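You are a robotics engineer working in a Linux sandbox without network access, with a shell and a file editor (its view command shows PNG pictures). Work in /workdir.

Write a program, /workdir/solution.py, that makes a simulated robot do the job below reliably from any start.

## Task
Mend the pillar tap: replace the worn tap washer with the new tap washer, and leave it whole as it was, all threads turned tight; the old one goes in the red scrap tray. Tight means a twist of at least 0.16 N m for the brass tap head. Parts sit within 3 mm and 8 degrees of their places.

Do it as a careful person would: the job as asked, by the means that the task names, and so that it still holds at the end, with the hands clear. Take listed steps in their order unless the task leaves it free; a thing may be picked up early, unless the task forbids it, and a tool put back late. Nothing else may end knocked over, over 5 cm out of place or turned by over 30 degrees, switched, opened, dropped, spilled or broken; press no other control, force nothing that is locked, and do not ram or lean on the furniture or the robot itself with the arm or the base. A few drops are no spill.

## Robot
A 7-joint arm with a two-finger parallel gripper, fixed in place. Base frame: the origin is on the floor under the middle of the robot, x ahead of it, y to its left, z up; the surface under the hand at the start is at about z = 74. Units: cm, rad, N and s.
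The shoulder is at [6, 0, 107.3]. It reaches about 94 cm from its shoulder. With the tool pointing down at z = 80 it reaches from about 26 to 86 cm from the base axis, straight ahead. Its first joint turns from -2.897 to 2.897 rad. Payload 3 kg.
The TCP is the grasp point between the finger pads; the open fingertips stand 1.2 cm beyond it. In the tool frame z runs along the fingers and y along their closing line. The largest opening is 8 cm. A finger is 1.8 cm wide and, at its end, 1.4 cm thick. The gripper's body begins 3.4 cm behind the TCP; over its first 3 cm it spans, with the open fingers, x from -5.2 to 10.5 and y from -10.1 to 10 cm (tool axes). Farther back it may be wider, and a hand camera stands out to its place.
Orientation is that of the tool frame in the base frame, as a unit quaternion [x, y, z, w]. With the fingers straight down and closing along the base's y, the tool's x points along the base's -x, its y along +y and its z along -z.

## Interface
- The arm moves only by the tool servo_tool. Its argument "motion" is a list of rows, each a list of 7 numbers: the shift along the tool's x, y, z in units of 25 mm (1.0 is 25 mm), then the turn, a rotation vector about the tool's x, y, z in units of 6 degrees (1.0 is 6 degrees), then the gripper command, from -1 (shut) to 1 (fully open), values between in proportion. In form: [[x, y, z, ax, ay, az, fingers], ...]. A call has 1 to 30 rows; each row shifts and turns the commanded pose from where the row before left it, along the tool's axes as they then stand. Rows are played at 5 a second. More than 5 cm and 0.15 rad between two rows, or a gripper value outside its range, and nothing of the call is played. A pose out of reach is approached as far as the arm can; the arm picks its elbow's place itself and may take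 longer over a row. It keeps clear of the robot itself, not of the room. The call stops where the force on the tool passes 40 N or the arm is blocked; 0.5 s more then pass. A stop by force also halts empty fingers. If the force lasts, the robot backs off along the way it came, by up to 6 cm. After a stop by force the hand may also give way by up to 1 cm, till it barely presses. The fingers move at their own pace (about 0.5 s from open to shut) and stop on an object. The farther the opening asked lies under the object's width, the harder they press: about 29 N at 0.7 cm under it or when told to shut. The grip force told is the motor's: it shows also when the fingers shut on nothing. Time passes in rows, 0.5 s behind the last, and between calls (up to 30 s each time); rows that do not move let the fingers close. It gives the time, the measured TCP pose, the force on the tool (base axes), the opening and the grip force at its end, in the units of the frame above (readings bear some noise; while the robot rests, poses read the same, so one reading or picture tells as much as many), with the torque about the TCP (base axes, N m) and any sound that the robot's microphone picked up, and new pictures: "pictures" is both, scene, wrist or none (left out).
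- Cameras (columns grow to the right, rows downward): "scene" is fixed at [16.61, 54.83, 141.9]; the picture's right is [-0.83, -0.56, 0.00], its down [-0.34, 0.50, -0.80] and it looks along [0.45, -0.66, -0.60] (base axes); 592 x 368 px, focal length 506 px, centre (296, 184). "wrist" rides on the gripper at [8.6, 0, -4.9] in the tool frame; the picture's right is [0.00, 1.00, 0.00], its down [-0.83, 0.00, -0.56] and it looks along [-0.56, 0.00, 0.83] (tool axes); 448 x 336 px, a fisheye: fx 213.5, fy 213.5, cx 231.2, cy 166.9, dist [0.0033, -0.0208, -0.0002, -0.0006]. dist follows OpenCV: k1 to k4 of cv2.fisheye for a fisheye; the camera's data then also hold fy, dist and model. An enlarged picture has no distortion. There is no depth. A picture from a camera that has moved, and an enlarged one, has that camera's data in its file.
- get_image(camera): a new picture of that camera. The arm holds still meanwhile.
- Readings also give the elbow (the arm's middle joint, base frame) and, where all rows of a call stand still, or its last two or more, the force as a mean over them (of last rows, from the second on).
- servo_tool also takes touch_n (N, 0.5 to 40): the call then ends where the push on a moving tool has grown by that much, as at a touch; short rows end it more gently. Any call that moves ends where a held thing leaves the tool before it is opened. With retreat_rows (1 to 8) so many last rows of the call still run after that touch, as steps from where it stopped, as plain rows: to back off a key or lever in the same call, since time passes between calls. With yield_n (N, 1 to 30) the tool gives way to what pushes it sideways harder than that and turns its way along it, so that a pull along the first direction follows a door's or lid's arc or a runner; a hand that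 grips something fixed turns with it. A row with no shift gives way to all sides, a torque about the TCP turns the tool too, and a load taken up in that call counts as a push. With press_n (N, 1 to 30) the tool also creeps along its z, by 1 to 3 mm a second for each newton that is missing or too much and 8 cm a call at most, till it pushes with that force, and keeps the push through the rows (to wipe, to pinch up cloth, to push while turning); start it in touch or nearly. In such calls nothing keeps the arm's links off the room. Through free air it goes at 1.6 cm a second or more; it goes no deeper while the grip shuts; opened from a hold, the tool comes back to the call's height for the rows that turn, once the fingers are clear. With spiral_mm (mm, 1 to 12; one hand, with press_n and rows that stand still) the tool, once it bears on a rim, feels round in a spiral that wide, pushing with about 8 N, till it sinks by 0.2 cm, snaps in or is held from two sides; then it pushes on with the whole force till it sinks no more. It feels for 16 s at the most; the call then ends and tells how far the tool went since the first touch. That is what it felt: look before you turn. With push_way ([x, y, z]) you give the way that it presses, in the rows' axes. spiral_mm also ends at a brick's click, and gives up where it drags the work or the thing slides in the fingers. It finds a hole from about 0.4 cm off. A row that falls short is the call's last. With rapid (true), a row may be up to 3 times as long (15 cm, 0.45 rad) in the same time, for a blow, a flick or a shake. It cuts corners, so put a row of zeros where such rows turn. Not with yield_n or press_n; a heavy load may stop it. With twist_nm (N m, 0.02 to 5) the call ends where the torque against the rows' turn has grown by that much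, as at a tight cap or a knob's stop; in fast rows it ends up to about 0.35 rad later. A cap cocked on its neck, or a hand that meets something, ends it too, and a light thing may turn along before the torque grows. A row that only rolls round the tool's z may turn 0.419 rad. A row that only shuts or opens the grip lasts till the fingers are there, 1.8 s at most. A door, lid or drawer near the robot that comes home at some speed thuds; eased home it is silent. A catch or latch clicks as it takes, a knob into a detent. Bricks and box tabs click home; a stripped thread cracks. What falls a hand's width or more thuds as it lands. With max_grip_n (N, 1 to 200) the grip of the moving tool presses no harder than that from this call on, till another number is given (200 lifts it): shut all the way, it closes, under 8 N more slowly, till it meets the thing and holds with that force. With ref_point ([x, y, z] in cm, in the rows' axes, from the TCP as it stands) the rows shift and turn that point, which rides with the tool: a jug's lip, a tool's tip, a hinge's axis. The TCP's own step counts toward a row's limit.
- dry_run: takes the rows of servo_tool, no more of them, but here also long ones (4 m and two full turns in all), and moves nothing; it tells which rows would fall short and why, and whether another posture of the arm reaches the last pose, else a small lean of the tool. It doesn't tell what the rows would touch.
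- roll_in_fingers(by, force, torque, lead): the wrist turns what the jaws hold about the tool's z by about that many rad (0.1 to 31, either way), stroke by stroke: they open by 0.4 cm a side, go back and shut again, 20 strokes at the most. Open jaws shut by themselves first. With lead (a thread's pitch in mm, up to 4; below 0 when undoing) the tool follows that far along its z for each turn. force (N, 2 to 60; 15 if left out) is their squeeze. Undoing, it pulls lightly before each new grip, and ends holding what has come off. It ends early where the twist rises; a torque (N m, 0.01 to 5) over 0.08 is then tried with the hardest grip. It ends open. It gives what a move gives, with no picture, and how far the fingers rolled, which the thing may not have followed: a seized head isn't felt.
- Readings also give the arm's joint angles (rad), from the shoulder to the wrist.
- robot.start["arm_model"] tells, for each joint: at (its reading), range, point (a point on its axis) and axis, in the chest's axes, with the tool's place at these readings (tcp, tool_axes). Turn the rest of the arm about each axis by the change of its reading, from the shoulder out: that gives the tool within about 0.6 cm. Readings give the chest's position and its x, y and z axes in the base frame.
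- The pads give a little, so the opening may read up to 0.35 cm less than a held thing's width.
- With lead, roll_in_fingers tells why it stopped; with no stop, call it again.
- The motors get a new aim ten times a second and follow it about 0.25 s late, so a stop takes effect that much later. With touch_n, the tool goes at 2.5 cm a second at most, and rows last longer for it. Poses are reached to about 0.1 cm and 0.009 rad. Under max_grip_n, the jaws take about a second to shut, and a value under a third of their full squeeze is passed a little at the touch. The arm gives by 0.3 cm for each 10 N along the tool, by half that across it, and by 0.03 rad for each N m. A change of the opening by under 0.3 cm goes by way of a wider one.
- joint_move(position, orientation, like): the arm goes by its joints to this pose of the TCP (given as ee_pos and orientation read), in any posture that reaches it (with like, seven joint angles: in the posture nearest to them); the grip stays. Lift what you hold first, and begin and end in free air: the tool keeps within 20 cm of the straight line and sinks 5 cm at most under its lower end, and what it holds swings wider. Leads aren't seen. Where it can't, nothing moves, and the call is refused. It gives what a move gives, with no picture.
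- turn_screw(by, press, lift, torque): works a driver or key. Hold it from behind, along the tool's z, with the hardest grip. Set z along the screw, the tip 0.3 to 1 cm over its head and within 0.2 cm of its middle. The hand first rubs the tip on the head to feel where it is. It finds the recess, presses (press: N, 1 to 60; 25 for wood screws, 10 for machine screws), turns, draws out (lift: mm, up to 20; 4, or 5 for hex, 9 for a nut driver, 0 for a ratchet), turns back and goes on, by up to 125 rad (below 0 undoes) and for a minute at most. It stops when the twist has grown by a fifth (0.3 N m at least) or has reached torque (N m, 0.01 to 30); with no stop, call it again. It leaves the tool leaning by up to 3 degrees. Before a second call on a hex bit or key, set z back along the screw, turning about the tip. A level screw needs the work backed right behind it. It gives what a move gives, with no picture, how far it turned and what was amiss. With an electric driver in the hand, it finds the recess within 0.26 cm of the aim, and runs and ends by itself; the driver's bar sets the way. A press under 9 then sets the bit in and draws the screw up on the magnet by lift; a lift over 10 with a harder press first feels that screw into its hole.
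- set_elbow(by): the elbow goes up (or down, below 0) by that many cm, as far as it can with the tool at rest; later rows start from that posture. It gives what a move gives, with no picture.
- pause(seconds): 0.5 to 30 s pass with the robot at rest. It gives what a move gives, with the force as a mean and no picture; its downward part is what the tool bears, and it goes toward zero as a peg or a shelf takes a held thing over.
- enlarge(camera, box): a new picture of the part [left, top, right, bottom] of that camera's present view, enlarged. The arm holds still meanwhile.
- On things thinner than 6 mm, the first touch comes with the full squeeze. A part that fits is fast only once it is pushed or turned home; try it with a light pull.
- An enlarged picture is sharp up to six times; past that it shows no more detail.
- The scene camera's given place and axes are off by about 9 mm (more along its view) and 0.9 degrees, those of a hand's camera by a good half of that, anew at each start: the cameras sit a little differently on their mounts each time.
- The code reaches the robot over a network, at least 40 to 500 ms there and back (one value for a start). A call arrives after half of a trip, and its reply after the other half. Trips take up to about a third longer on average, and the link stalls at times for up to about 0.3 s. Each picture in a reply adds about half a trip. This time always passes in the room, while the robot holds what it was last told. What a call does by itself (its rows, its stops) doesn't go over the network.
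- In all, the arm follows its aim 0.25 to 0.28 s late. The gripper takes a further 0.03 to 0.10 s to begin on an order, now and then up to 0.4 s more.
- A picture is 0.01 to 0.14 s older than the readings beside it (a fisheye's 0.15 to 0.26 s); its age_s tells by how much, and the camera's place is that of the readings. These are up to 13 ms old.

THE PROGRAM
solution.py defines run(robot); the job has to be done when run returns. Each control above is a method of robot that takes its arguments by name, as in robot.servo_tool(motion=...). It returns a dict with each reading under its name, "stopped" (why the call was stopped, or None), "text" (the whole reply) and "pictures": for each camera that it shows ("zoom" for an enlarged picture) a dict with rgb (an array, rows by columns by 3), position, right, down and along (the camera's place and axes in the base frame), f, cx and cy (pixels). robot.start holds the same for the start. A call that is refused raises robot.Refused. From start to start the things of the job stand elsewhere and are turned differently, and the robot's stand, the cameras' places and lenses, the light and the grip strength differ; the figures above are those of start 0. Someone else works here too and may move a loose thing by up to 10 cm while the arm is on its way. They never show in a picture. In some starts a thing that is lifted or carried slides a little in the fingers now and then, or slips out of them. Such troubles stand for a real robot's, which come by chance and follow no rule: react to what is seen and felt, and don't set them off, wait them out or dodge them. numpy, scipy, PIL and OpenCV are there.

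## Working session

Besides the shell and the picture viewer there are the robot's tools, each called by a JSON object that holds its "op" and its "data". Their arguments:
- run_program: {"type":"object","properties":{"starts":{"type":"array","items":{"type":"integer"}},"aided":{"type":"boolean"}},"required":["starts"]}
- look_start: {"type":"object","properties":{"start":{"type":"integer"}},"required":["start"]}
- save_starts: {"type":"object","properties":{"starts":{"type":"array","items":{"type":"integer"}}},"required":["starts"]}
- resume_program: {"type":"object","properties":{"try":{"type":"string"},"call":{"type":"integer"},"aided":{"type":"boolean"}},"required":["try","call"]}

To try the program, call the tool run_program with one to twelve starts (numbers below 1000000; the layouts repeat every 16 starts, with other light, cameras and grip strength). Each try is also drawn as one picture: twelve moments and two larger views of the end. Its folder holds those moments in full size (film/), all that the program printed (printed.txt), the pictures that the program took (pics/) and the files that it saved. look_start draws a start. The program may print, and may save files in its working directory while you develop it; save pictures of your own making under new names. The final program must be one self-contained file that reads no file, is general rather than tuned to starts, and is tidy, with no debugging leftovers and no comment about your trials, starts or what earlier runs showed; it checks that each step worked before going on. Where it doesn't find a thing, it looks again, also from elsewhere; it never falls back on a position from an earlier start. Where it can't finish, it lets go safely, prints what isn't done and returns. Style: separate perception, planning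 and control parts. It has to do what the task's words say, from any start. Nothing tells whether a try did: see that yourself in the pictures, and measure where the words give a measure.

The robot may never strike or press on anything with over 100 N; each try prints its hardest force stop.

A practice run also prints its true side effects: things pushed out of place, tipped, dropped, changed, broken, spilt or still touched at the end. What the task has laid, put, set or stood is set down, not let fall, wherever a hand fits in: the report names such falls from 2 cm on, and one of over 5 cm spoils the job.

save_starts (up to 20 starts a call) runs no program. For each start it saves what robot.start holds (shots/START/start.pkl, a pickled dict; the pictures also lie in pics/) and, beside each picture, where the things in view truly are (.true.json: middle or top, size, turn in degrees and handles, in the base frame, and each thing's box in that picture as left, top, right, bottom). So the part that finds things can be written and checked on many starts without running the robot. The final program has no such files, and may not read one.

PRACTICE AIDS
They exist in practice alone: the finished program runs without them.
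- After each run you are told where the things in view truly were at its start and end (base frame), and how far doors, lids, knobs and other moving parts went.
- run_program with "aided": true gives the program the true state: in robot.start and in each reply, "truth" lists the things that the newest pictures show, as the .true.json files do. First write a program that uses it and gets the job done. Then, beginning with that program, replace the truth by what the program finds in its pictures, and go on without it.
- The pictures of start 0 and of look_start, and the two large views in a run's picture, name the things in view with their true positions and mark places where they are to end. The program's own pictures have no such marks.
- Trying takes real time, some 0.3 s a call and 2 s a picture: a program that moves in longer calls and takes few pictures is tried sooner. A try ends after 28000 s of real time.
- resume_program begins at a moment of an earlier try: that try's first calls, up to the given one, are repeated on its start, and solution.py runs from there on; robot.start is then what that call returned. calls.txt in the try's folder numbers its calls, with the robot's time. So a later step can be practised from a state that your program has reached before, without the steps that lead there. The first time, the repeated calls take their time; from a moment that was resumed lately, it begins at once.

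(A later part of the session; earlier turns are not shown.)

```bash
cd /workdir && cat build.sh && ls dev dev/src && wc -l dev/src/*.py && bash build.sh && wc -l solution.py && awk 'length>120' solution.py | wc -l
```

```text
#!/bin/bash
# build.sh            final file;   build.sh dev [EXTRA.py|-] [RUN CALL]   with logging, an experiment and a saved state
cd /workdir; cat dev/src/[1-5]_*.py > solution.py
if [ "$1" = dev ]; then
  cat dev/tail.py >> solution.py
  [ -n "$2" ] && [ "$2" != - ] && cat $2 >> solution.py
  [ -n "$3" ] && python - "$3" "$4" >> solution.py <<'P'
import sys,pickle,base64
s=[p for p in pickle.load(open(f'runs/{sys.argv[1]}/points.pkl','rb')) if p['call']==int(sys.argv[2])][-1]
print('STATE =',repr(base64.b64encode(pickle.dumps(s)).decode()))
P
fi
python -c "import solution" ; rm -f log.txt; rm -rf __pycache__
dev:
aid1.py
cases.py
e1.py
e10.py
e11.py
e2.py
e3.py
e4.py
e5.py
e6.py
e7.py
e8.py
e9.py
ed.py
hdr.py
head.py
lib0.py
mc.py
mc2.py
mc3.py
mc4.py
mc5.py
mkstate.py
mshots.py
off.py
slips.py
sol_034.py
sol_040.py
src
src_032
src_033
src_034
src_040
src_041
src_043
src_045
src_051
src_057
src_v1
t_cap.py
t_map.py
t_yaw.py
tail.py
x_bind.py
x_drop.py
x_drop2.py
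x_drop3.py
x_drop4.py
x_fetch.py
x_flip.py
x_grab.py
x_reach.py
x_tilt.py

dev/src:
1_geometry.py
2_perception.py
3_planning.py
4_control.py
5_job.py
  266 dev/src/1_geometry.py
  487 dev/src/2_perception.py
  356 dev/src/3_planning.py
  150 dev/src/4_control.py
  562 dev/src/5_job.py
 1821 total
1821 solution.py
0
```

```bash
cd /workdir && cat dev/src/1_geometry.py dev/src/2_*.py | head -700
```

```text
"""Mends the pillar tap.

Handle off, head out, worn washer into the scrap tray, new washer in, head screwed
tight, handle on. The file has five parts: geometry, perception, planning, control
and the job. Units are cm, rad, N and N m; places are in the base frame.
"""
import functools
import itertools
from dataclasses import dataclass

import cv2
import numpy as np
from scipy.optimize import least_squares
from scipy.spatial.transform import Rotation

# ======================================================================== geometry

DEG = np.pi / 180
UP = np.array([0.0, 0.0, 1.0])
FINGERS_DOWN = np.diag([-1.0, 1.0, -1.0])
WRIST_RANGE = (-105 * DEG, 195 * DEG)   # the tool's yaw, from the line of the arm


def rotation(vector):
    return Rotation.from_rotvec(vector).as_matrix()


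def heading(angle):
    return np.array([np.cos(angle), np.sin(angle), 0.0])


def bearing(vector):
    return np.arctan2(vector[1], vector[0])


def wrapped(angle, period=2 * np.pi):
    return (angle + period / 2) % period - period / 2


def at_height(point, z):
    return np.array([point[0], point[1], z])


def gap(a, b):
    """Level distance between points."""
    return np.linalg.norm((np.asarray(a) - b)[..., :2], axis=-1)


def ring(radius, z=0.0, corners=24):
    angles = np.arange(corners) * 2 * np.pi / corners
    return np.c_[radius * np.cos(angles), radius * np.sin(angles), np.full(corners, z)]


def lathe(*profile, corners=24):
    """The corners of a convex solid turned round z, from (radius, height) pairs."""
    return np.vstack([ring(radius, z, corners) for radius, z in profile])


def lattice(*ranges):
    return np.stack(np.meshgrid(*ranges, indexing="ij"), -1).reshape(-1, len(ranges))


def best_first(options):
    """The options of some (score, option) pairs."""
    return [option for _, option in sorted(options, key=lambda pair: -pair[0])]


class Pose:
    """A frame: its position, and its axes as columns."""

    def __init__(self, position, axes=np.eye(3)):
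        self.position = np.array(position, float)
        self.axes = np.array(axes, float)

    def __matmul__(self, other):
        return Pose(self.place(other.position), self.axes @ other.axes)

    def place(self, points):
        return np.asarray(points) @ self.axes.T + self.position

    def local(self, points):
        return (np.asarray(points) - self.position) @ self.axes

    def inverse(self):
        return Pose(-self.position @ self.axes, self.axes.T)

    def shifted(self, by):
        return Pose(self.position + by, self.axes)

    def lifted_to(self, z):
        return Pose(at_height(self.position, z), self.axes)

    def turned(self, vector, about=None):
        about = self.position if about is None else about
        turn = rotation(vector)
        return Pose(about + turn @ (self.position - about), turn @ self.axes)

    @property
    def z(self):
        return self.position[2]

    @property
    def yaw(self):
        return bearing(self.axes[:, 0])

    @property
    def tilt(self):
        return np.arccos(np.clip(self.axes[2, 2], -1, 1))


def standing(position, yaw=0.0):
    return Pose(position, rotation(yaw * UP))


def tool_pose(position, yaw, pitch=0.0, roll=0.0):
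    """Fingers down, the camera looking along yaw; a positive pitch raises the camera."""
    return Pose(position, Rotation.from_euler("ZYX", [yaw, pitch, roll]).as_matrix() @ FINGERS_DOWN)


def tool_angles(pose):
    """Yaw, pitch and roll of a tool pose, the yaw counted the way the wrist turns."""
    yaw, pitch, roll = Rotation.from_matrix(pose.axes @ FINGERS_DOWN).as_euler("ZYX")
    middle = bearing(pose.position) + np.mean(WRIST_RANGE)
    return np.array([middle + wrapped(yaw - middle), pitch, roll])


def between(start, goal, pace, turn):
    """Tool poses from start (left out) to goal, at most pace and turn apart."""
    first, last = tool_angles(start), tool_angles(goal)
    shift = goal.position - start.position
    count = int(max(1, np.ceil(np.linalg.norm(shift) / pace), np.ceil(np.linalg.norm(last - first) / turn)))
    return [tool_pose(start.position + share * shift, *(first + share * (last - first)))
            for share in np.arange(1, count + 1) / count]


def alike(one, other, within=0.25):
    """Whether two poses are nearly the same."""
    probes = 3 * np.eye(3)
    return np.abs(one.place(probes) - other.place(probes)).max() < within


def solid(box):
    """The corners of a box that is given by its low and its high corner."""
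    return lattice(*np.transpose(box))


@dataclass(frozen=True, eq=False)
class Rod:
    """A round piece of a part that the pads can pinch from any side."""
    points: np.ndarray   # places for the pads on its axis
    width: float
    least_tilt: float = 0.0     # of the part, for this piece to be worth pinching


@dataclass(frozen=True, eq=False)
class Part:
    """A part of the tap. Its frame is at its foot, with z up its axis and y across its proper grip."""
    name: str
    pieces: tuple        # convex pieces, by their corners
    looks: dict          # colour: the pieces that show in it
    height: float
    seat: float          # height of its foot over the table, in the whole tap
    grip_height: float
    grip_width: float
    squeeze: float
    rods: tuple
    symmetry: float      # the turn after which it is the same again
    fallen: tuple        # the tilts at which it can lie, the usual one first
    steady: float        # let go at less than this tilt, it comes to stand upright
    balance: float       # height of its centre of mass
    sole: tuple = ()     # pieces of another colour, which hide the rest from below
    upended: dict = None  # its looks when upside down, if they differ

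    @property
    def colour(self):
        return next(iter(self.looks))

    @property
    def points(self):
        return np.vstack(self.pieces)

    @property
    def skin(self):
        """Its corners, and points between them."""
        return np.vstack([piece + share * (np.roll(piece, len(piece) // 2, axis=0) - piece)
                          for piece in self.pieces for share in (0, 0.15, 0.3, 0.5)])

    @property
    def middle(self):
        return 0.5 * self.height * UP

    @property
    def size(self):
        return np.linalg.norm(self.points - self.middle, axis=1).max()

    def showing(self, colour, pose):
        return (self.upended if self.upended and pose.tilt > np.pi / 2 else self.looks)[colour]

    def heights(self, pose):
        return pose.place(self.points)[:, 2]


def washer(name, colour):
    rubber = lathe((1.11, 0), (1.11, 0.3))
    metal = (lathe((1.155, 0.3), (1.155, 0.6)), lathe((0.41, 0.6), (0.41, 3.28), (0.29, 3.4)))
    stem, disc = Rod(np.outer([2.0, 2.4, 2.8, 3.3], UP), 0.8), Rod(np.outer([0.3, 0.0], UP), 2.25, 150 * DEG)
    return Part(name, (rubber, *metal), {colour: metal}, height=3.4, seat=7.2,
                grip_height=3.3, grip_width=0.8, squeeze=20, rods=(stem, disc),
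                symmetry=15 * DEG, fallen=(105 * DEG, 180 * DEG), steady=32 * DEG, balance=1.0, sole=(rubber,))


def tap_head():
    pieces = (lathe((1.2, 0), (1.2, 0.7)), lathe((1.89, 0.7), (1.89, 1.1)),
              lathe((1.74, 1.1), (1.74, 2.72), corners=6), lathe((1.09, 2.72), (1.09, 4.03), (0.81, 4.35)),
              lathe((0.42, 4.35), (0.42, 6.08), (0.3, 6.2)))
    gland = Rod(np.outer([3.75, 4.05, 4.35, 4.65], UP), 2.15)
    return Part("tap head", pieces, {"brass": pieces}, height=6.2, seat=8.0,
                grip_height=3.15, grip_width=2.98, squeeze=60, rods=(gland,),
                symmetry=60 * DEG, fallen=(103 * DEG, 45 * DEG), steady=20 * DEG, balance=2.2)


def cross_handle():
    def cross(hub, radius, level, reach):
        arm = lathe((radius - 0.11, -reach), (radius, 0.12 - reach), (radius, reach - 0.12), (radius - 0.11, reach),
                    corners=12)[:, [2, 0, 1]]
        return (lathe(*hub), *(standing(level * UP, yaw * DEG).place(arm) for yaw in (45, 135)))

    # Whichever half of the chrome faces down mirrors the table, so less of it shows than there is.
    crown, cap = [(0.97, 1.69), (0.76, 1.9)], (lathe((CAP_RADIUS, 1.85), (CAP_RADIUS, 1.92)),)
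    looks = {"chrome": cross([(0.97, 0.9), *crown], 0.35, 1.33, 2.72), "blue": cap}
    upended = {"chrome": cross([(0.85, 0), (0.97, 0.15), (0.97, 0.6)], 0.35, 0.87, 2.72), "blue": cap}
    arms = tuple(Rod(np.outer([2.1, 2.45, 2.8], heading(yaw * DEG)) + ARM_LEVEL * UP, 0.9)
                 for yaw in (45, 135, 225, 315))
    return Part("handle", cross([(0.97, 0), *crown], 0.45, ARM_LEVEL, 2.8), looks, height=1.9, seat=13.2,
                grip_height=1.6, grip_width=2.98, squeeze=22, rods=arms,
                symmetry=90 * DEG, fallen=(180 * DEG,), steady=80 * DEG, balance=1.0, upended=upended)


CAP_RADIUS, ARM_LEVEL = 0.68, 1.1
WORN = washer("worn washer", "verdigris")
NEW = washer("new washer", "brass")
HEAD = tap_head()
HANDLE = cross_handle()

TABLE_GUESS = 74.0                       # only until the tap has been measured
CAP_TOP = HANDLE.seat + HANDLE.height    # heights over the table
RIM_TOP = 8.9
BOARD_TOP = 1.8
TRAY_FLOOR = 0.4
BOARD_ALONG, BOARD_ACROSS = (-5.5, 9.5), 4.5   # the tap's board, from its axis, along the spout
TAP_BODY = (lathe((2.4, BOARD_TOP), (2.4, 2.3), (1.5, 3.0)), lathe((1.5, 3.0), (2.1, 4.5), (2.1, RIM_TOP)),
            lattice([2.0, 5.0, 9.3], [-0.9, 0.9], [6.0, 9.7]))
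TRAY_SIZE = np.array([10.0, 8.0, 1.8])
THREAD_PITCH = 0.18

# The hand's body, rear block, camera and wrist, as boxes in the tool's frame.
HAND = np.array([[[-3.2, -10.2, -11.0], [3.2, 10.2, -3.4]], [[-5.2, -3.0, -11.0], [-3.2, 3.0, -4.4]],
                 [[3.2, -2.3, -11.0], [8.6, 2.3, -4.3]], [[8.6, -2.3, -11.0], [10.7, 2.3, -5.8]],
                 [[-5.5, -5.5, -16.0], [5.5, 5.5, -11.0]], [[-8.0, -8.0, -28.0], [8.0, 8.0, -16.0]]])


def finger_boxes(widest, narrowest=None):
    """The fingers at one opening, or the room that they sweep between two."""
    inner, outer = (widest if narrowest is None else narrowest) / 2, widest / 2
    boxes = np.array([[[-0.9, inner, -1.2], [0.9, outer + 1.4, 1.2]], [[-1.1, inner, -3.4], [1.1, outer + 2.6, -1.2]]])
    return np.vstack([boxes, np.sort(boxes * [1, -1, 1], axis=1)])


# ====================================================================== perception

# Colours are told by log(red / green) and log(blue / green), taken from those of the
# table, which removes the brightness and the camera's colour cast.
COLOURS = {
    "table": lambda r, b: np.hypot(r, b) < 0.045,
    "brass": lambda r, b: (b < -0.2) & (r > 0.05) & (r < -1.1 * b),
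    "verdigris": lambda r, b: (r < -0.1) & (b < 0.04) | (r < 0.1) & (abs(b + 0.12) < 0.06),
    "wood": lambda r, b: (r > 0.2) & (r < 0.46) & (b > -0.17) & (b < 0.05),
    "red": lambda r, b: (r > 0.48) & (b > -0.2),
    "blue": lambda r, b: (b - r > 0.33) & (b > 0.2),
    "chrome": lambda r, b: (r + b > 0.09) & (r < 0.2) & (b > 0),
}


def hues(rgb):
    logs = np.log(cv2.GaussianBlur(np.asarray(rgb, np.float32), (0, 0), 0.8) + 3)
    return logs[..., [0, 2]] - logs[..., [1]]


def table_hue(rgb):
    """The greenest of the hues that cover much of a picture."""
    hue = hues(rgb)[np.asarray(rgb)[..., 1] > 35]
    counts, edges, _ = np.histogram2d(*hue.T, bins=50, range=[[-0.6, 0.4]] * 2)
    counts = cv2.boxFilter(counts, -1, (3, 3), normalize=False)
    peaks = (counts == cv2.dilate(counts, np.ones((5, 5)))) & (counts >= min(counts.max(), 0.04 * len(hue)))
    peak = min((edges[index] + 0.01 for index in np.argwhere(peaks)), key=sum)
    return np.median(hue[np.linalg.norm(hue - peak, axis=1) < 0.04], axis=0)


class Camera:
    """A lens at a pose; the frame's axes are the picture's right, its down and the view."""

    def __init__(self, picture, pose):
        self.pose = pose
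        self.focal = picture["f"]
        self.centre = np.array([picture["cx"], picture["cy"]])
        self.fisheye = picture.get("dist")

    def bent(self, angle):
        return angle * (1 + sum(k * angle ** (2 * i + 2) for i, k in enumerate(self.fisheye)))

    def project(self, points):
        local = self.pose.local(points)
        if self.fisheye is None:
            return self.centre + self.focal * local[..., :2] / np.maximum(local[..., 2:], 1e-3)
        off = np.maximum(np.linalg.norm(local[..., :2], axis=-1, keepdims=True), 1e-9)
        angle = np.minimum(np.arctan2(off, local[..., 2:]), 1.5)
        return self.centre + self.focal * self.bent(angle) * local[..., :2] / off

    def rays(self, pixels):
        flat = (np.asarray(pixels, float) - self.centre) / self.focal
        off = np.maximum(np.linalg.norm(flat, axis=-1, keepdims=True), 1e-9)
        if self.fisheye is None:
            angle = np.arctan(off)
        else:
            angles = np.linspace(0, 1.5, 300)
            angle = np.interp(off, self.bent(angles), angles)
        return np.concatenate([flat / off * np.sin(angle), np.cos(angle)], -1) @ self.pose.axes.T

    def on_level(self, pixels, z):
        rays = self.rays(pixels)
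        return self.pose.position + rays * (z - self.pose.z) / np.minimum(rays[..., 2:], -0.02)

    def sees_top(self, pose):
        eye = pose.local(self.pose.position)
        return eye[2] > 0.3 * np.linalg.norm(eye)

    def scale(self, point):
        """Pixels for each cm at a point."""
        return self.focal / np.linalg.norm(point - self.pose.position, axis=-1)


def told_pose(picture):
    return Pose(picture["position"], np.array([picture["right"], picture["down"], picture["along"]]).T)


class View(Camera):
    """A picture with its camera."""

    def __init__(self, picture, table, mount):
        self.told = told_pose(picture)
        super().__init__(picture, self.told @ mount)
        self.hue = hues(picture["rgb"]) - table
        self.lit = np.asarray(picture["rgb"]).max(axis=2) > 22
        self.shade = np.log(cv2.GaussianBlur(np.asarray(picture["rgb"], np.float32).mean(2), (0, 0), 1.0) + 20)
        self.glare = np.asarray(picture["rgb"])[..., :2].min(axis=2) > 205
        self.hand = np.zeros_like(self.lit)

    def mark_hand(self, tool, opening):
        palm = [lattice([-3.2, 3.2], [side, side + 2], [-3.4, -6.0]) for side in range(-10, 10, 2)]
        self.hand = self.draw([*palm, *map(solid, finger_boxes(opening))], tool)

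    def heeded(self, blind):
        """The pixels that show neither the hand nor these pieces."""
        return ~grown(self.hand | self.draw(blind, Pose([0, 0, 0])), 2)

    def remount(self, mount):
        self.pose = self.told @ mount

    def mask(self, colour):
        red, blue = np.moveaxis(self.hue, -1, 0)
        mask = COLOURS[colour](red, blue) & self.lit
        return mask | self.glare & (blue < -0.07) if colour == "brass" else mask     # glare bleaches brass

    def marked(self, mask, points, outside=False):
        """For each point, whether a mask of this picture is set there."""
        column, row = np.round(self.project(points)).astype(int).T
        height, width = mask.shape
        inside = (column >= 0) & (column < width) & (row >= 0) & (row < height)
< truncated lines 379-428 >
...E_GUESS + HEAD.seat + 2)
            foot = at_height(head, TABLE_GUESS)
            score = (min(1.0, area / view.scale(head) ** 2 / 5)
                     * view.shows("wood", foot + ring(3.3, BOARD_TOP)).mean()
                     * view.shows("table", foot + ring(7.5)).mean())
            if score > 0.01 and 20 < gap(foot, 0) < 100:
                guesses.append((score, foot + CAP_TOP * UP))
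    return best_first(guesses)


def find_cap(views):
    """The blue cap, where two views agree on it, and the brass head and the board show under it."""
    found = []
    for pair in itertools.combinations(views, 2):
        for blobs in itertools.product(*(view.blobs("blue", 8) for view in pair)):
            cap, miss = crossing(pair, [pixel for pixel, _ in blobs])
            head, board = cap + ring(1.2, HEAD.seat + 1.5 - CAP_TOP), cap + ring(3.3, BOARD_TOP - CAP_TOP)
            if (miss < 1.5 and all(0.3 < area / view.scale(cap) ** 2 < 2.4 for view, (_, area) in zip(pair, blobs))
                    and any(view.shows("brass", head).mean() > 0.35 for view in views)
                    and np.mean([view.shows("wood", board) for view in views]) > 0.3):
                found.append(cap)
    if not found:
        return None
    return max(found, key=lambda cap: sum(np.linalg.norm(cap - other) < 2 for other in found))


def cap_pixel(view, cap):
    """Where a close view shows the middle of the cap, or None if it doesn't show all of it."""
    contours, _ = cv2.findContours(view.mask("blue").astype(np.uint8), cv2.RETR_EXTERNAL, cv2.CHAIN_APPROX_NONE)
    for contour in sorted(contours, key=len, reverse=True):
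        if len(contour) < 40:
            break
        rim = view.on_level(contour[:, 0], cap[2])[:, :2]
        middle = np.linalg.lstsq(np.c_[2 * rim, np.ones(len(rim))], (rim ** 2).sum(1), rcond=None)[0][:2]
        radii = np.linalg.norm(rim - middle, axis=1)
        if abs(radii.mean() - CAP_RADIUS) < 0.22 and radii.std() < 0.035:
            return view.project(at_height(middle, cap[2]))
    return None


def calibrate(sightings, cap):
    """The hand camera's mount, the cap's place and the misfit in cm, from (view, cap pixel) pairs."""
    def mount(x):
        return Pose(x[:3], rotation(x[3:6]))

    def misses(x):
        seen = [(view.told @ mount(x)).local(x[6:]) for view, _ in sightings]
        return np.concatenate([point[:2] - point[2] * (pixel - view.centre) / view.focal
                               for point, (view, pixel) in zip(seen, sightings)])

    best = least_squares(lambda x: np.r_[misses(x) / 0.02, x[:3] / 0.6, x[3:6] / 0.01, (x[6:] - cap) / 1.5],
                         np.r_[np.zeros(6), cap], x_scale=[1, 1, 1, 0.05, 0.05, 0.05, 1, 1, 1]).x
    return mount(best), best[6:], np.abs(misses(best)).max()


def find_spout(views, foot):
    """The way that the spout points, which is the way that the board reaches from the tap."""
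    board = lattice(np.arange(BOARD_ALONG[0] + 0.3, BOARD_ALONG[1], 0.6),
                    np.arange(0.3 - BOARD_ACROSS, BOARD_ACROSS, 0.6), [BOARD_TOP])
    angles = np.arange(0, 360, 2) * DEG
    points = np.vstack([standing(foot, angle).place(board) for angle in angles])
    votes = sum(view.shows("wood", points).astype(int) - view.shows("table", points) for view in views)
    return angles[votes.reshape(len(angles), -1).sum(1).argmax()]


def find_tray(view, table):
    """The scrap tray's pose on the table, or None if the view doesn't show all of it."""
    contours, _ = cv2.findContours(view.mask("red").astype(np.uint8), cv2.RETR_EXTERNAL, cv2.CHAIN_APPROX_NONE)
    for contour in sorted(contours, key=len, reverse=True)[:4]:
        rim = view.on_level(contour[:, 0], table + 0.8 * TRAY_SIZE[2])[:, :2]
        middle, sides, angle = cv2.minAreaRect(rim.astype(np.float32))
        if np.abs(sorted(sides, reverse=True) - TRAY_SIZE[:2]).max() < 1.3:
            return standing(at_height(middle, table), (angle + 90 * (sides[0] < sides[1])) * DEG)
    return None


def bare_table(views, points):
    """For each point on the table, whether any view shows it bare."""
    return np.any([view.shows("table", points) for view in views], axis=0)


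# ---- the parts

FAIR_MATCH, GOOD_MATCH = 0.68, 0.8
FREE = np.array([0.6, 0.6, 0.6, 0.2, 0.2, 0.3])
COARSE, FINE = (0.4, 0.1, 0.03), (0.08, 0.03)    # the misses, in cm, past which an edge point counts less


class Outlines:
    """What some views show of a part near a place, to which its pose is fitted."""

    def __init__(self, part, views, near, reach, colours=None, blind=()):
        self.part, self.count = part, len(views)
        self.masks, self.edges = [], []
        for view in views:
            heeded = view.heeded(blind)
            sight = np.zeros(view.lit.shape, np.uint8)
            cv2.circle(sight, view.project(near).round().astype(int).tolist(), int(reach * view.scale(near)), 1, -1)
            inner = (sight > 0) & ~grown(~heeded, 2)
            inner[:2] = inner[-2:] = inner[:, :2] = inner[:, -2:] = False
            for colour in colours or part.looks:
                mask = cv2.morphologyEx(view.mask(colour).astype(np.uint8), cv2.MORPH_CLOSE, np.ones((5, 5)))
                mask = cv2.morphologyEx(mask, cv2.MORPH_OPEN, np.ones((3, 3)))
                contours, _ = cv2.findContours(mask, cv2.RETR_LIST, cv2.CHAIN_APPROX_NONE)
                edge = np.vstack([np.zeros((0, 2), int)] + [c[:, 0] for c in contours if len(c) > 30])
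                edge = edge[inner[edge[:, 1], edge[:, 0]]]
                self.masks.append((view, colour, (mask > 0) & heeded, heeded))
                if len(edge):
                    self.edges.append((view, colour, edge[::1 + len(edge) // 200].astype(float)))

    def soles(self, view, pose):
        """The pieces that hide the part's colour from this view."""
        return self.part.sole if pose.local(view.pose.position)[2] < 0 else ()

    def draw(self, view, colour, pose):
        return view.draw(self.part.showing(colour, pose), pose) & ~view.draw(self.soles(view, pose), pose)

    def misses(self, pose):
        """How far each edge point lies outside the part's outline, in cm."""
        misses = [np.zeros(0)]
        for view, colour, edge in self.edges:
            outside = view.outside(self.part.showing(colour, pose), pose, edge)
            hidden = -view.outside(self.soles(view, pose), pose, edge)
            misses.append(np.maximum(outside, hidden) / view.scale(pose.position))
        return np.concatenate(misses)

    def fit(self, seed, leeway, frame=np.eye(3), softness=COARSE):
        """The best pose near seed; leeway is the doubt about its shift and turn along the frame's axes."""
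        middle = seed.place(self.part.middle)

        def pose(x):
            return seed.turned(frame @ (x * leeway)[3:], middle).shifted(frame @ (x * leeway)[:3])

        x = np.zeros(6)
        for soft in softness:
            def costs(x):
                misses = self.misses(pose(x))
                return np.r_[np.sign(misses) * np.sqrt(np.log1p((misses / soft) ** 2)), x]
            x = least_squares(costs, x, max_nfev=15, xtol=1e-3, ftol=1e-3).x
        return pose(x)

    def scan(self, seed):
        """Slides the part level from a seed to where it covers its colours best; the score and that pose."""
        steps = np.arange(-55, 56) * 0.125
        shifts = lattice(steps, steps, [0]).reshape(len(steps), len(steps), 3)
        scores = np.where(gap(shifts, 0) < 3.0, 0.0, -np.inf)
        for view, colour, mask, heeded in self.masks:
            if colour != "blue":
                pixels = view.project(seed.place(self.part.middle) + shifts).astype(np.float32)
                seen, drawn = (cv2.remap(image.astype(np.float32), pixels, None, cv2.INTER_NEAREST)
                               for image in ((mask - 0.5) * heeded, self.draw(view, colour, seed)))
                pattern = 2 * drawn - grown(drawn > 0, 3)
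                pattern /= max(1, np.abs(pattern).sum())
                scores += cv2.filter2D(seen, -1, pattern, borderType=cv2.BORDER_CONSTANT)
        return scores.max(), seed.shifted(shifts.reshape(-1, 3)[scores.argmax()])

    def match(self, pose):
        """How well the part at this pose overlaps its colours, from 0 to 1. A view counts as much as it shows."""
        overlaps, areas = np.reshape([self.overlap(pose, *seen) for seen in self.masks], (self.count, -1, 2)).T
        return overlaps.min(axis=0) @ areas[0] / max(areas[0].sum(), 0.3)

    def overlap(self, pose, view, colour, mask, heeded):
        """The overlap in one view and colour, and the area in square cm on which it rests."""
        scale = view.scale(pose.position)
        drawn = self.draw(view, colour, pose) & heeded
        common, either = (drawn & mask).sum(), max(1, drawn.sum())
        cap_shows = "blue" in self.part.looks and view.sees_top(pose)
        if colour == "blue" and not cap_shows:
            return 1 - common / either, either / scale ** 2
        if colour != "blue" and cap_shows:      # the cap vouches for it, whatever grey lies behind
            return np.sqrt(common / either), either / scale ** 2
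        either += (mask & ~drawn & grown(drawn, 0.5 * scale)).sum()
        sole = view.draw(self.soles(view, pose), pose) & heeded
        if sole.any():                          # it counts less, as any colour but the table's will do
            weight = min(0.5, either / sole.sum())
            common, either = common + weight * (sole & ~view.mask("table")).sum(), either + weight * sole.sum()
        return common / either, either / scale ** 2


def likely_places(part, view, table, allowed, blind):
    """Allowed places just over the table where the part's colour gathers, the likeliest first."""
    mask = view.mask(part.colour) & view.heeded(blind)
    mask = cv2.morphologyEx(mask.astype(np.uint8), cv2.MORPH_OPEN, np.ones((2, 2)))
    pixels = np.argwhere(mask)[:, ::-1]
    places = view.on_level(pixels, table + 1.1)[allowed(view.on_level(pixels, table))]
    found = []
    while len(places) and len(found) < 8:
        some = places[::1 + len(places) // 300]
        areas = (gap(some[:, None], places) < part.size) @ view.scale(places) ** -2.0
        if areas.max() < 1.5:
            break
        found.append(places[gap(places, some[areas.argmax()]) < part.size + 1].mean(0))
        places = places[gap(places, found[-1]) > part.size + 1]
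    return found


def small_things(view, colour, level, allowed, blind):
    """Allowed places just over a level at which something no larger than a part stands out from its colour."""
    mask = ~view.mask(colour) & view.lit & view.heeded(blind)
    mask[mask] = allowed(view.on_level(np.argwhere(mask)[:, ::-1], level))
    mask = cv2.morphologyEx(mask.astype(np.uint8), cv2.MORPH_OPEN, np.ones((3, 3)))
    _, _, stats, middles = cv2.connectedComponentsWithStats(mask)
    places = view.on_level(middles[1:], level + 1.0)
    scales = view.scale(places)
    return list(places[(stats[1:, 4] > 1.8 * scales ** 2) & (stats[1:, 2:4].max(1) < 8.5 * scales)])


def resting_poses(part, place):
    """The part over a place, upright and fallen, in all its turns."""
    for tilt in (0, *part.fallen):
        for yaw in np.arange(0, (part.symmetry if abs(np.sin(tilt)) < 0.1 else 2 * np.pi) - 0.01, 15 * DEG):
            axes = rotation(yaw * UP) @ rotation([0, tilt, 0])
            pose = Pose(place - axes @ part.middle, axes)
            yield pose.shifted((place[2] - part.heights(pose).min()) * UP)


def best_fit(outlines, seed):
    """The match and the pose of the better of a fine and a coarse fit."""
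    stem_up = outlines.part.sole and seed.tilt < 15 * DEG       # a stem's tip tells little of a tilt
    leeway = FREE * [1, 1, 1, 0.03, 0.03, 1] if stem_up else FREE
    poses = [outlines.fit(seed, leeway, softness=softness) for softness in (FINE, COARSE)]
    return max(((outlines.match(pose), pose) for pose in poses), key=lambda pair: pair[0])


def track_pose(part, views, expected, blind):
    """The part's pose near the one that is expected, or None."""
    outlines = Outlines(part, views, expected.place(part.middle), part.size + 0.7, blind=blind)
    spins = (0, 20, -20) if part is HEAD else (0,)      # a hexagon also fits fairly well with flats for corners
    fits = [best_fit(outlines, expected @ standing([0, 0, 0], spin * DEG)) for spin in spins]
    match, pose = max(fits, key=lambda pair: pair[0])
    return pose if match > GOOD_MATCH else None


def search_pose(part, views, places, blind):
    """The pose of a part that rests near one of these places in any way, or None."""
    outlines = Outlines(part, views, places[0] + UP, part.size + 4, blind=blind)
    seeds = best_first([outlines.scan(seed) for place in places for seed in resting_poses(part, place)])
    upright = [seed for seed in seeds[4:] if seed.tilt < DEG]     # in the tap, these are half hidden and score low
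    fits = [best_fit(Outlines(part, views, seed.place(part.middle), part.size + 0.7, blind=blind), seed)
            for seed in seeds[:4] + upright[:2]]
    rests = np.array([0, *part.fallen])
    fits = [(match, pose) for match, pose in fits
            if match > (FAIR_MATCH if abs(pose.tilt - rests).min() < 40 * DEG else GOOD_MATCH)]
    return best_first(fits)[0] if fits else None


def washer_in_bore(part, views, seat, blind):
    """The pose of a washer in the tap's bore, flat on its seat or caught askew on one edge; or None."""
    outlines = Outlines(part, views, seat + part.middle + UP, part.size + 1.5, blind=blind)
    seeds = [standing(seat)]
    for tilt, yaw in lattice(np.arange(15, 56, 10), np.arange(0, 360, 15)) * DEG:
        axes = rotation(yaw * UP) @ rotation([0, tilt, 0])
        pose = Pose(seat - 0.3 * axes[:, 2] - 0.35 * tilt * heading(yaw), axes)
        seeds.append(pose.shifted((seat[2] - 0.1 - part.heights(pose).min()) * UP))
    pose = outlines.fit(max(seeds, key=outlines.match), np.full(6, 0.05), softness=FINE)
    return pose if outlines.match(pose) > GOOD_MATCH else None


def along_streaks(views, pose):
    """A pose of the handle, turned about its own axis so that its arms lie along the chrome's streaks."""
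    along, across = np.linspace(1.3, 2.5, 13), np.linspace(-0.7, 0.7, 29)
    patch = lattice(along, across, [ARM_LEVEL])
    arms = [standing([0, 0, 0], arm * DEG).place(patch) for arm in (45, 135, 225, 315)]
    poses = [pose @ standing([0, 0, 0], spin * DEG) for spin in range(90)]
    streaks = np.zeros(len(poses))
    for view in views:
        pixels = view.project([pose.place(arms) for pose in poses]).reshape(-1, len(patch), 2).astype(np.float32)
        shades = cv2.remap(view.shade, pixels, None, cv2.INTER_LINEAR, borderMode=cv2.BORDER_REPLICATE)
        steps = np.diff(shades.reshape(len(poses), 4, len(along), len(across))).clip(-0.1, 0.1)
        streaks += np.abs(steps.mean(2)).sum((1, 2))
    return poses[streaks.argmax()]
```

```bash
cd /workdir && cat dev/src/3_planning.py
```

```text
# ======================================================================== planning

REACH = (33.0, 83.0)     # from the base's axis, at the table
SHOULDER = np.array([6.0, 0.0, 107.3])
ARM_LENGTH, WRIST_OFFSET, HAND_LENGTH = 71.7, 8.8, 20.7
LOOK_HEIGHT = 13.0       # of the tool over the table
HIGH = 32.0              # clear of the leaflets
STEEP = 1.9              # the slope of a leaflet's face
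PITCHES = np.array([-34, -25, -15, 0, 15, 23, 30, 40, 50]) * DEG    # as far as the hand can lean at the table

# These show the cap from all sides and in all parts of the picture; they close in as its place gets surer.
STATIONS = [(0, 0, 14, 80, 0, 0), (3, 5, 10, 40, 0, 0), (-3, 0, 8, 0, 18, 0), (0, 0, 7, 0, -20, 0),
            (0, 0, 5, 0, 0, 20), (0, 0, 5, -40, 0, -20), (0, 0, 3, -80, 0, 0), (0, 0, 2, 0, 0, 0),
            (0, 0, 3, 80, 0, 0), (0, 0, 3, 160, 0, 0)]


def open_width(width):
    return min(8.0, width + 1.4)


def box_distance(boxes, points):
    if not len(points):
        return np.inf
    outside = np.maximum(np.maximum(boxes[:, :1] - points, points - boxes[:, 1:]), 0)
    return np.sqrt((outside ** 2).sum(2).min())


def lowest_corner(boxes, tool):
    up = tool.axes[2]
    return tool.z + np.minimum(boxes[:, 0] * up, boxes[:, 1] * up).sum(1).min()


def within_reach(point, spare=0.5):
    """The nearest place on the same level that the tool gets to with the fingers down."""
    point = at_height(point * max(1, REACH[0] / gap(point, 0)), point[2])
    rise = point[2] + HAND_LENGTH - SHOULDER[2]
    limit = WRIST_OFFSET + np.sqrt(ARM_LENGTH ** 2 - rise ** 2) - spare
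    return at_height(SHOULDER + (point - SHOULDER) * min(1, limit / gap(point, SHOULDER)), point[2])


def raised(tool, z, spare=0.5):
    """The tool at a greater height, drawn in if it would be out of reach there."""
    return Pose(within_reach(at_height(tool.position, z), spare), tool.axes) if z > tool.z else tool


def wrist_allows(tool):
    way = bearing(tool.position)
    return WRIST_RANGE[0] <= tool_angles(tool)[0] - way <= WRIST_RANGE[1] and tool.axes[:, 2] @ heading(way) < 0.45


def survey_poses(point, table):
    """High poses from which the hand's camera sees the table round a point."""
    way = bearing(point)
    return [tool_pose(within_reach(at_height(point - back * heading(way), table + HIGH), 6), way + turn * DEG)
            for back, turn in ((16, 0), (3, -80), (3, 80))]


def calibration_pose(cap, ahead, left, up, yaw, pitch, roll):
    """The tool's pose at one of the stations round the cap, drawn in if the arm would have to stretch for it."""
    yaw = bearing(cap) + yaw * DEG
    tool = tool_pose(standing(cap, yaw).place([ahead, left, up]), yaw, pitch * DEG, roll * DEG)
    under_wrist = tool.place([0, 0, -HAND_LENGTH]) - HAND_LENGTH * UP
    return tool.shifted(within_reach(under_wrist, 2.0) - under_wrist)


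def screwed(pose, angle):
    """A pose on the tap's axis, carried along the thread; a positive angle undoes."""
    return pose.turned(angle * UP).shifted(THREAD_PITCH * angle / (2 * np.pi) * UP)


def nearest_turn(part, pose, yaw):
    """The same pose of a part, with the one of its like turns that is nearest to a yaw."""
    return pose @ standing([0, 0, 0], part.symmetry * np.round(wrapped(yaw - pose.yaw) / part.symmetry))


def askew(part, pose, home):
    return abs(wrapped(pose.yaw - home.yaw, part.symmetry)) > 6.5 * DEG


def tool_at(part, pose):
    """The tool at a part's proper grip, its yaw being the part's."""
    return pose @ tool_pose(part.grip_height * UP, 0)


def best_pitch(part, grip):
    """How far from steady a held part can be put on a table (under 1: it stands), and the tool's pitch for that."""
    options = [(9.0, 0.0)]
    for pitch in np.arange(-50, 81, 2.5) * DEG:
        tool = tool_pose([0, 0, 0], 0, pitch)
        held = tool @ grip
        ground = part.heights(held).min()
        if lowest_corner(HAND, tool) > ground + 0.5 and lowest_corner(finger_boxes(2.0), tool) > ground - 0.2:
            fault = held.tilt / part.steady if held.tilt < part.steady else 2 + abs(held.tilt - part.fallen[0])
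            options.append((fault, pitch))
    return min(options)


@dataclass
class Grasp:
    tool: Pose
    opening: float
    width: float = None      # at which the fingers should stop; None where the part turns as they shut


def proper_grasp(part, pose):
    return Grasp(tool_at(part, pose), open_width(part.grip_width), part.grip_width)


class Bench:
    """What stands where on the table, and the room that this leaves the hand."""

    def __init__(self, tap, views):
        self.tap = tap                    # at the table under its axis, x along the spout
        self.table = tap.z
        self.tray = None
        self.parts = {part: standing(tap.position + part.seat * UP) for part in (WORN, HEAD, HANDLE)}
        for view in views:
            self.tray = find_tray(view, self.table) or self.tray
        self.spares = [at_height(place, self.table) for view in views
                       for place in likely_places(NEW, view, self.table, self.near_tap, self.screens(NEW))
                       if view.shows("table", place - UP + ring(3.0)).mean() > 0.6]
        if self.spares:
            self.parts[NEW] = standing(max(self.spares, key=lambda place: (gap(self.spares, place) < 2).sum()))
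        self.map_clutter(views)

    def map_clutter(self, views):
        """Takes whatever else covers the table to rise steeply behind its near edge, as a leaflet does."""
        cells = np.array([self.tap.position + ring(radius, corners=240) for radius in np.arange(1.0, 55.0)])
        flat = cells.reshape(-1, 3)
        known = self.over_board(flat, 1.5) | self.over_tray(flat, 2.0)
        if NEW in self.parts:
            known |= gap(flat, self.parts[NEW].position) < 3
        self.covered = ~(bare_table(views, flat) | known).reshape(cells.shape[:2])
        depth = np.zeros(self.covered.shape)
        for index in range(1, len(depth)):
            depth[index] = (depth[index - 1] + 1) * self.covered[index]
        self.clutter = (cells + np.minimum(STEEP * depth - 1, 27)[..., None] * UP)[self.covered]

    def near_tap(self, points):
        return gap(points, self.tap.position) < 35

    def is_open(self, points):
        """For each point, whether no stranger stood there at first."""
        rings, spokes = self.covered.shape
        offset = (points - self.tap.position).T
        radius = np.hypot(*offset[:2]).round().astype(int)
        spoke = np.round(bearing(offset) * spokes / (2 * np.pi)).astype(int) % spokes
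        fringed = cv2.dilate(self.covered.astype(np.uint8), np.ones((3, 3))) > 0
        free = ~fringed[np.clip(radius - 1, 0, rings - 1), spoke] & (radius < rings)
        return np.any([free] + [gap(points, spare) < 2.5 for spare in self.spares], axis=0)

    def over_board(self, points, margin=0.0):
        along, across, _ = self.tap.local(points).T
        lengthwise = (along > BOARD_ALONG[0] - margin) & (along < BOARD_ALONG[1] + margin)
        return lengthwise & (abs(across) < BOARD_ACROSS + margin)

    def over_tray(self, points, margin=0.0):
        if self.tray is None:
            return np.zeros(np.shape(points)[:-1], bool)
        return (np.abs(self.tray.local(points))[..., :2] < TRAY_SIZE[:2] / 2 + margin).all(-1)

    def in_tray(self, points):
        return self.over_tray(points, -0.8)

    def in_tap(self, point):
        return gap(point, self.tap.position) < 3 and point[2] > self.table + 6.5

    def on_tap(self, part, pose):
        return self.in_tap(pose.place(part.middle))

    def grounds(self, part, point):
        """The places at or under a point on which a part may rest."""
        if self.in_tap(point):
            return [self.tap.position + (part.seat + rise) * UP for rise in (0, 0.8, 1.7)]
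        heights = [TRAY_FLOOR if self.over_tray(point) else 0] + [BOARD_TOP] * int(self.over_board(point, 2.0))
        return [at_height(point, self.table + height) for height in heights]

    def screens(self, part, point=None):
        """Convex pieces that may hide a part or be taken for it. In the tap, the wall mirrors the washers."""
        if point is not None and self.in_tap(point):
            fixed = [lathe((1.45, WORN.seat), (1.45, RIM_TOP))] if part.sole else []
            others = [other for other, pose in self.parts.items() if not self.on_tap(other, pose)]
        else:
            fixed, others = TAP_BODY, self.parts
        return [self.tap.place(piece) for piece in fixed] + [
            self.parts[other].place(piece) for other in others if other is not part for piece in other.pieces]

    def suspects(self, part, view, near, most_doubt):
        """Places at which a view may show a part, by its colour or as a small thing; the likeliest first.

        A place is doubted as it lies far from where the part was lost, and as strangers or the colour surround it.
        """
        screens = self.screens(part)
        places = likely_places(part, view, self.table, self.is_open, screens)
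        screens.append(self.tap.place(lattice(BOARD_ALONG, [-BOARD_ACROSS, BOARD_ACROSS], [0, BOARD_TOP])))
        if self.tray is not None:
            places += small_things(view, "red", self.table + TRAY_FLOOR, self.in_tray, screens)
            screens.append(self.tray.place(lattice([-0.5, 0.5], [-0.5, 0.5], [0, 1]) * TRAY_SIZE))
        places += small_things(view, "table", self.table, self.is_open, screens)
        rings = [place + ring(part.size + 1) for place in places]
        doubts = [gap(place, near) + 60 * np.mean(view.shows(part.colour, around) | ~self.is_open(around))
                  for place, around in zip(places, rings)]
        return best_first((-doubt, place) for doubt, place in zip(doubts, places)
                          if doubt < most_doubt and gap(place, within_reach(place)) < 12)

    def obstacles(self, without=None, give=0.0):
        """Points on all that stands on the table; the loose clutter is taken to give way by so much."""
        clutter = self.clutter - STEEP * give * UP
        column = lathe(*[(2.1, z) for z in np.linspace(BOARD_TOP, RIM_TOP, 8)], corners=12)
        spout = lattice(np.arange(3.0, 9.5), [-0.9, 0, 0.9], [6.0, 7.5, 8.7])
        bend = lattice(np.arange(5.0, 9.5), [-0.6, 0.6], [9.7])
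        board = lattice(np.arange(BOARD_ALONG[0], BOARD_ALONG[1] + 0.1), np.arange(-BOARD_ACROSS, BOARD_ACROSS + 0.1),
                        [BOARD_TOP])
        points = [clutter[clutter[:, 2] > self.table - 1.5], self.tap.place(np.vstack([column, spout, bend, board]))]
        points += [pose.place(part.points) for part, pose in self.parts.items() if part is not without]
        if self.tray is not None:
            top = lattice(np.linspace(-0.5, 0.5, 21), np.linspace(-0.5, 0.5, 17), [0.5, 1.0])
            points.append(self.tray.place(top[np.abs(top[:, :2]).max(1) > 0.49] * TRAY_SIZE))
        return np.vstack(points)

    def room(self, tool, boxes, obstacles):
        """The least distance from some boxes that ride with the tool to the table and the obstacles."""
        near = obstacles[gap(obstacles, tool.position) < 26]
        return min(box_distance(boxes, tool.local(near)), lowest_corner(boxes, tool) - self.table)

    def ease(self, tool, opening, obstacles):
        """How freely the hand comes down to a pose; None where it doesn't fit."""
        if not wrist_allows(tool) or lowest_corner(HAND, tool) < self.table + 0.25:
            return None
        near = obstacles[gap(obstacles, tool.position) < 30]
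        body = fingers = np.inf
        for rise in (0, 2, 5, 9):
            points = tool.shifted(rise * UP).local(near)
            body = min(body, box_distance(HAND, points))
            fingers = min(fingers, box_distance(finger_boxes(opening), points))
            if body < 0.3 or fingers < 0.1:
                return None
        yaw, pitch, _ = tool_angles(tool)
        turn = yaw - bearing(tool.position)     # a leaning hand is easiest across the line of the arm
        strain = 0.15 * abs(turn - 20 * DEG) + abs(pitch) * (0.5 + abs(turn - 90 * DEG))
        return min(body, 3.0) + 2 * min(fingers, 1.0) - strain

    def route(self, start, goal, opening, load=None):
        """Up, across and down, with the hand and its load (points in the tool's frame) clear of all."""
        boxes = np.vstack([HAND, finger_boxes(opening)])
        if load is not None:
            boxes = np.vstack([boxes, [[load.min(0), load.max(0)]]])
        obstacles = self.obstacles()
        z = max(start.z, goal.z)
        while z < self.table + HIGH:
            across = between(raised(start, z), raised(goal, z), 2.0, 0.2)
            at_ends = min(self.room(raised(end, z), boxes, obstacles) for end in (start, goal))
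            if min(self.room(pose, boxes, obstacles) for pose in across) > np.clip(at_ends - 0.3, 0.5, 1.5):
                break
            z += 1.5
        return [raised(start, z), raised(goal, z), goal]

    def viewpoints(self, point, shunned=()):
        """Two poses with room for the hand that show a point from different sides, nothing in between."""
        obstacles = self.obstacles()
        screens = obstacles[(gap(obstacles, point) < 15) & (obstacles[:, 2] > point[2] + 1.5)]
        boxes = np.vstack([HAND, finger_boxes(8.0, 0.0)])
        options = []
        for turn in np.arange(-90, 181, 30) * DEG:
            yaw = bearing(point) + turn
            z = max(self.table + LOOK_HEIGHT, point[2] + 4.5)
            tool = tool_pose(within_reach(at_height(point - 2 * heading(yaw), z), 2.0), yaw)
            while tool.z < self.table + HIGH and self.room(tool, boxes, obstacles) < 1.2:
                tool = raised(tool, tool.z + 2, 2.0)
            sight = point + np.linspace(0.1, 0.9, 12)[:, None] * (tool.place([8.6, 0, -4.9]) - point)
            view = np.linalg.norm(screens[:, None] - sight, axis=2).min(initial=3.5)
            stale = sum(alike(tool, other, within=2.0) for other in shunned)
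            options.append((view - 0.1 * tool.z - 0.2 * abs(turn - 20 * DEG) - 0.4 * stale, turn, tool))
        pairs = [pair for pair in itertools.combinations(options, 2) if 80 * DEG < pair[1][1] - pair[0][1] < 160 * DEG]
        return [tool for _, _, tool in max(pairs, key=lambda pair: pair[0][0] + pair[1][0])]

    def free_spots(self, near):
        """Places to put a part down, the best first: close by, in easy reach and well away from everything else."""
        obstacles = self.obstacles()
        spots = self.tap.position + lattice(np.arange(-36, 37, 2.0), np.arange(-36, 37, 2.0), [0])
        spots = spots[(gap(spots, 0) > REACH[0] + 4) & (gap(spots, 0) < REACH[1] - 5)]
        space = np.array([gap(obstacles, spot).min() for spot in spots])
        costs = gap(spots, near) + 5 * np.maximum(11 - space, 0) + 0.7 * np.maximum(abs(gap(spots, 0) - 55) - 8, 0)
        return spots[np.argsort(costs)][space[np.argsort(costs)] > 5]

    def grasps(self, part, pose, goal=None):
        """The proper grips of an upright part, the best first. The wrist must also suit the part's goal."""
        obstacles = self.obstacles(part)
        options = []
        for spin in np.arange(0, 2 * np.pi - 0.01, part.symmetry):
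            turn = standing([0, 0, 0], spin)
            grasp = proper_grasp(part, pose @ turn)
            ease = self.ease(grasp.tool, grasp.opening, obstacles) if pose.tilt < 15 * DEG else None
            if ease is not None and (goal is None or wrist_allows(tool_at(part, goal @ turn))):
                options.append((ease, grasp))
        return best_first(options)

    def over_ground(self, tool, skin):
        """The tool, raised till the fingertips clear what a part lies on or in."""
        ground = max(self.table + RIM_TOP * self.in_tap(skin.mean(0)), skin[:, 2].min())
        return tool.shifted(max(0, ground + 0.15 - lowest_corner(finger_boxes(0.0), tool)) * UP)

    def pinches(self, part, pose):
        """Other grips, for a part that has fallen or stands in a corner; first those that let it be stood up."""
        obstacles = self.obstacles(part)
        skin = pose.place(part.skin)
        options = []
        for rod in (rod for rod in part.rods if pose.tilt >= rod.least_tilt):
            points = pose.place(rod.points)
            along = points[-1] - points[0]
            step = np.pi if gap(along, 0) > 0.3 * np.linalg.norm(along) else 15 * DEG
            opening = open_width(rod.width)
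            boxes = np.vstack([HAND, finger_boxes(opening, rod.width + 0.4)])
            for point, turn, pitch in itertools.product(points, np.arange(0, 2 * np.pi - 0.01, step), PITCHES):
                tool = self.over_ground(tool_pose(point, bearing(along) + turn, pitch), skin)
                ease = self.ease(tool, opening, obstacles) if box_distance(boxes, tool.local(skin)) > 0.12 else None
                if ease is not None:
                    fault, _ = best_pitch(part, tool.inverse() @ pose)
                    score = ease - 5 * min(fault, 2) - 0.3 * gap(point, points[0])
                    options.append((score, Grasp(tool, opening, rod.width)))
        return best_first(options)

    def grabs(self, part, pose, give=0.0):
        """Grips round the middle of a part from any side, which only serve to get it out of a corner."""
        obstacles = self.obstacles(part, give)
        skin = pose.place(part.skin)
        options = []
        for yaw, pitch in itertools.product(np.arange(0, 360, 7.5) * DEG, np.arange(-30, 46, 7.5) * DEG):
            tool = self.over_ground(tool_pose(pose.place(part.balance * UP), yaw, pitch), skin)
            ahead, across, _ = standing(tool.position, yaw).local(skin).T
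            passed = across[abs(ahead) < 1.3 + 3 * abs(np.sin(pitch))]
            tool = tool.shifted((passed.min() + passed.max()) / 2 * heading(yaw + np.pi / 2))
            opening = open_width(np.ptp(passed))
            ease = self.ease(tool, opening, obstacles) if box_distance(HAND, tool.local(skin)) > 0.3 else None
            if ease is not None:
                options.append((ease - 0.5 * opening, Grasp(tool, opening)))
        return best_first(options)

    def set_downs(self, part, grip, width, spot, pitch=None):
        """Tool poses that stand a held part on a spot, or put it there at a given pitch; the best first.

        A part that can't be stood from this grip is laid across the line of the arm, where the next grip can.
        """
        obstacles = self.obstacles()
        fault, pitch = best_pitch(part, grip) if pitch is None else (0, pitch)
        options = []
        for turn in (np.arange(-90, 181, 15) if fault < 1 else np.array([75, 90, 105])) * DEG:
            tool = tool_pose(spot, bearing(spot) + turn, pitch)
            held = tool @ grip
            tool = tool.shifted(at_height(spot - held.place(part.middle), spot[2] - part.heights(held).min()))
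            ease = self.ease(tool, open_width(width), obstacles)
            if ease is not None:
                options.append((ease, tool))
        return best_first(options)
```

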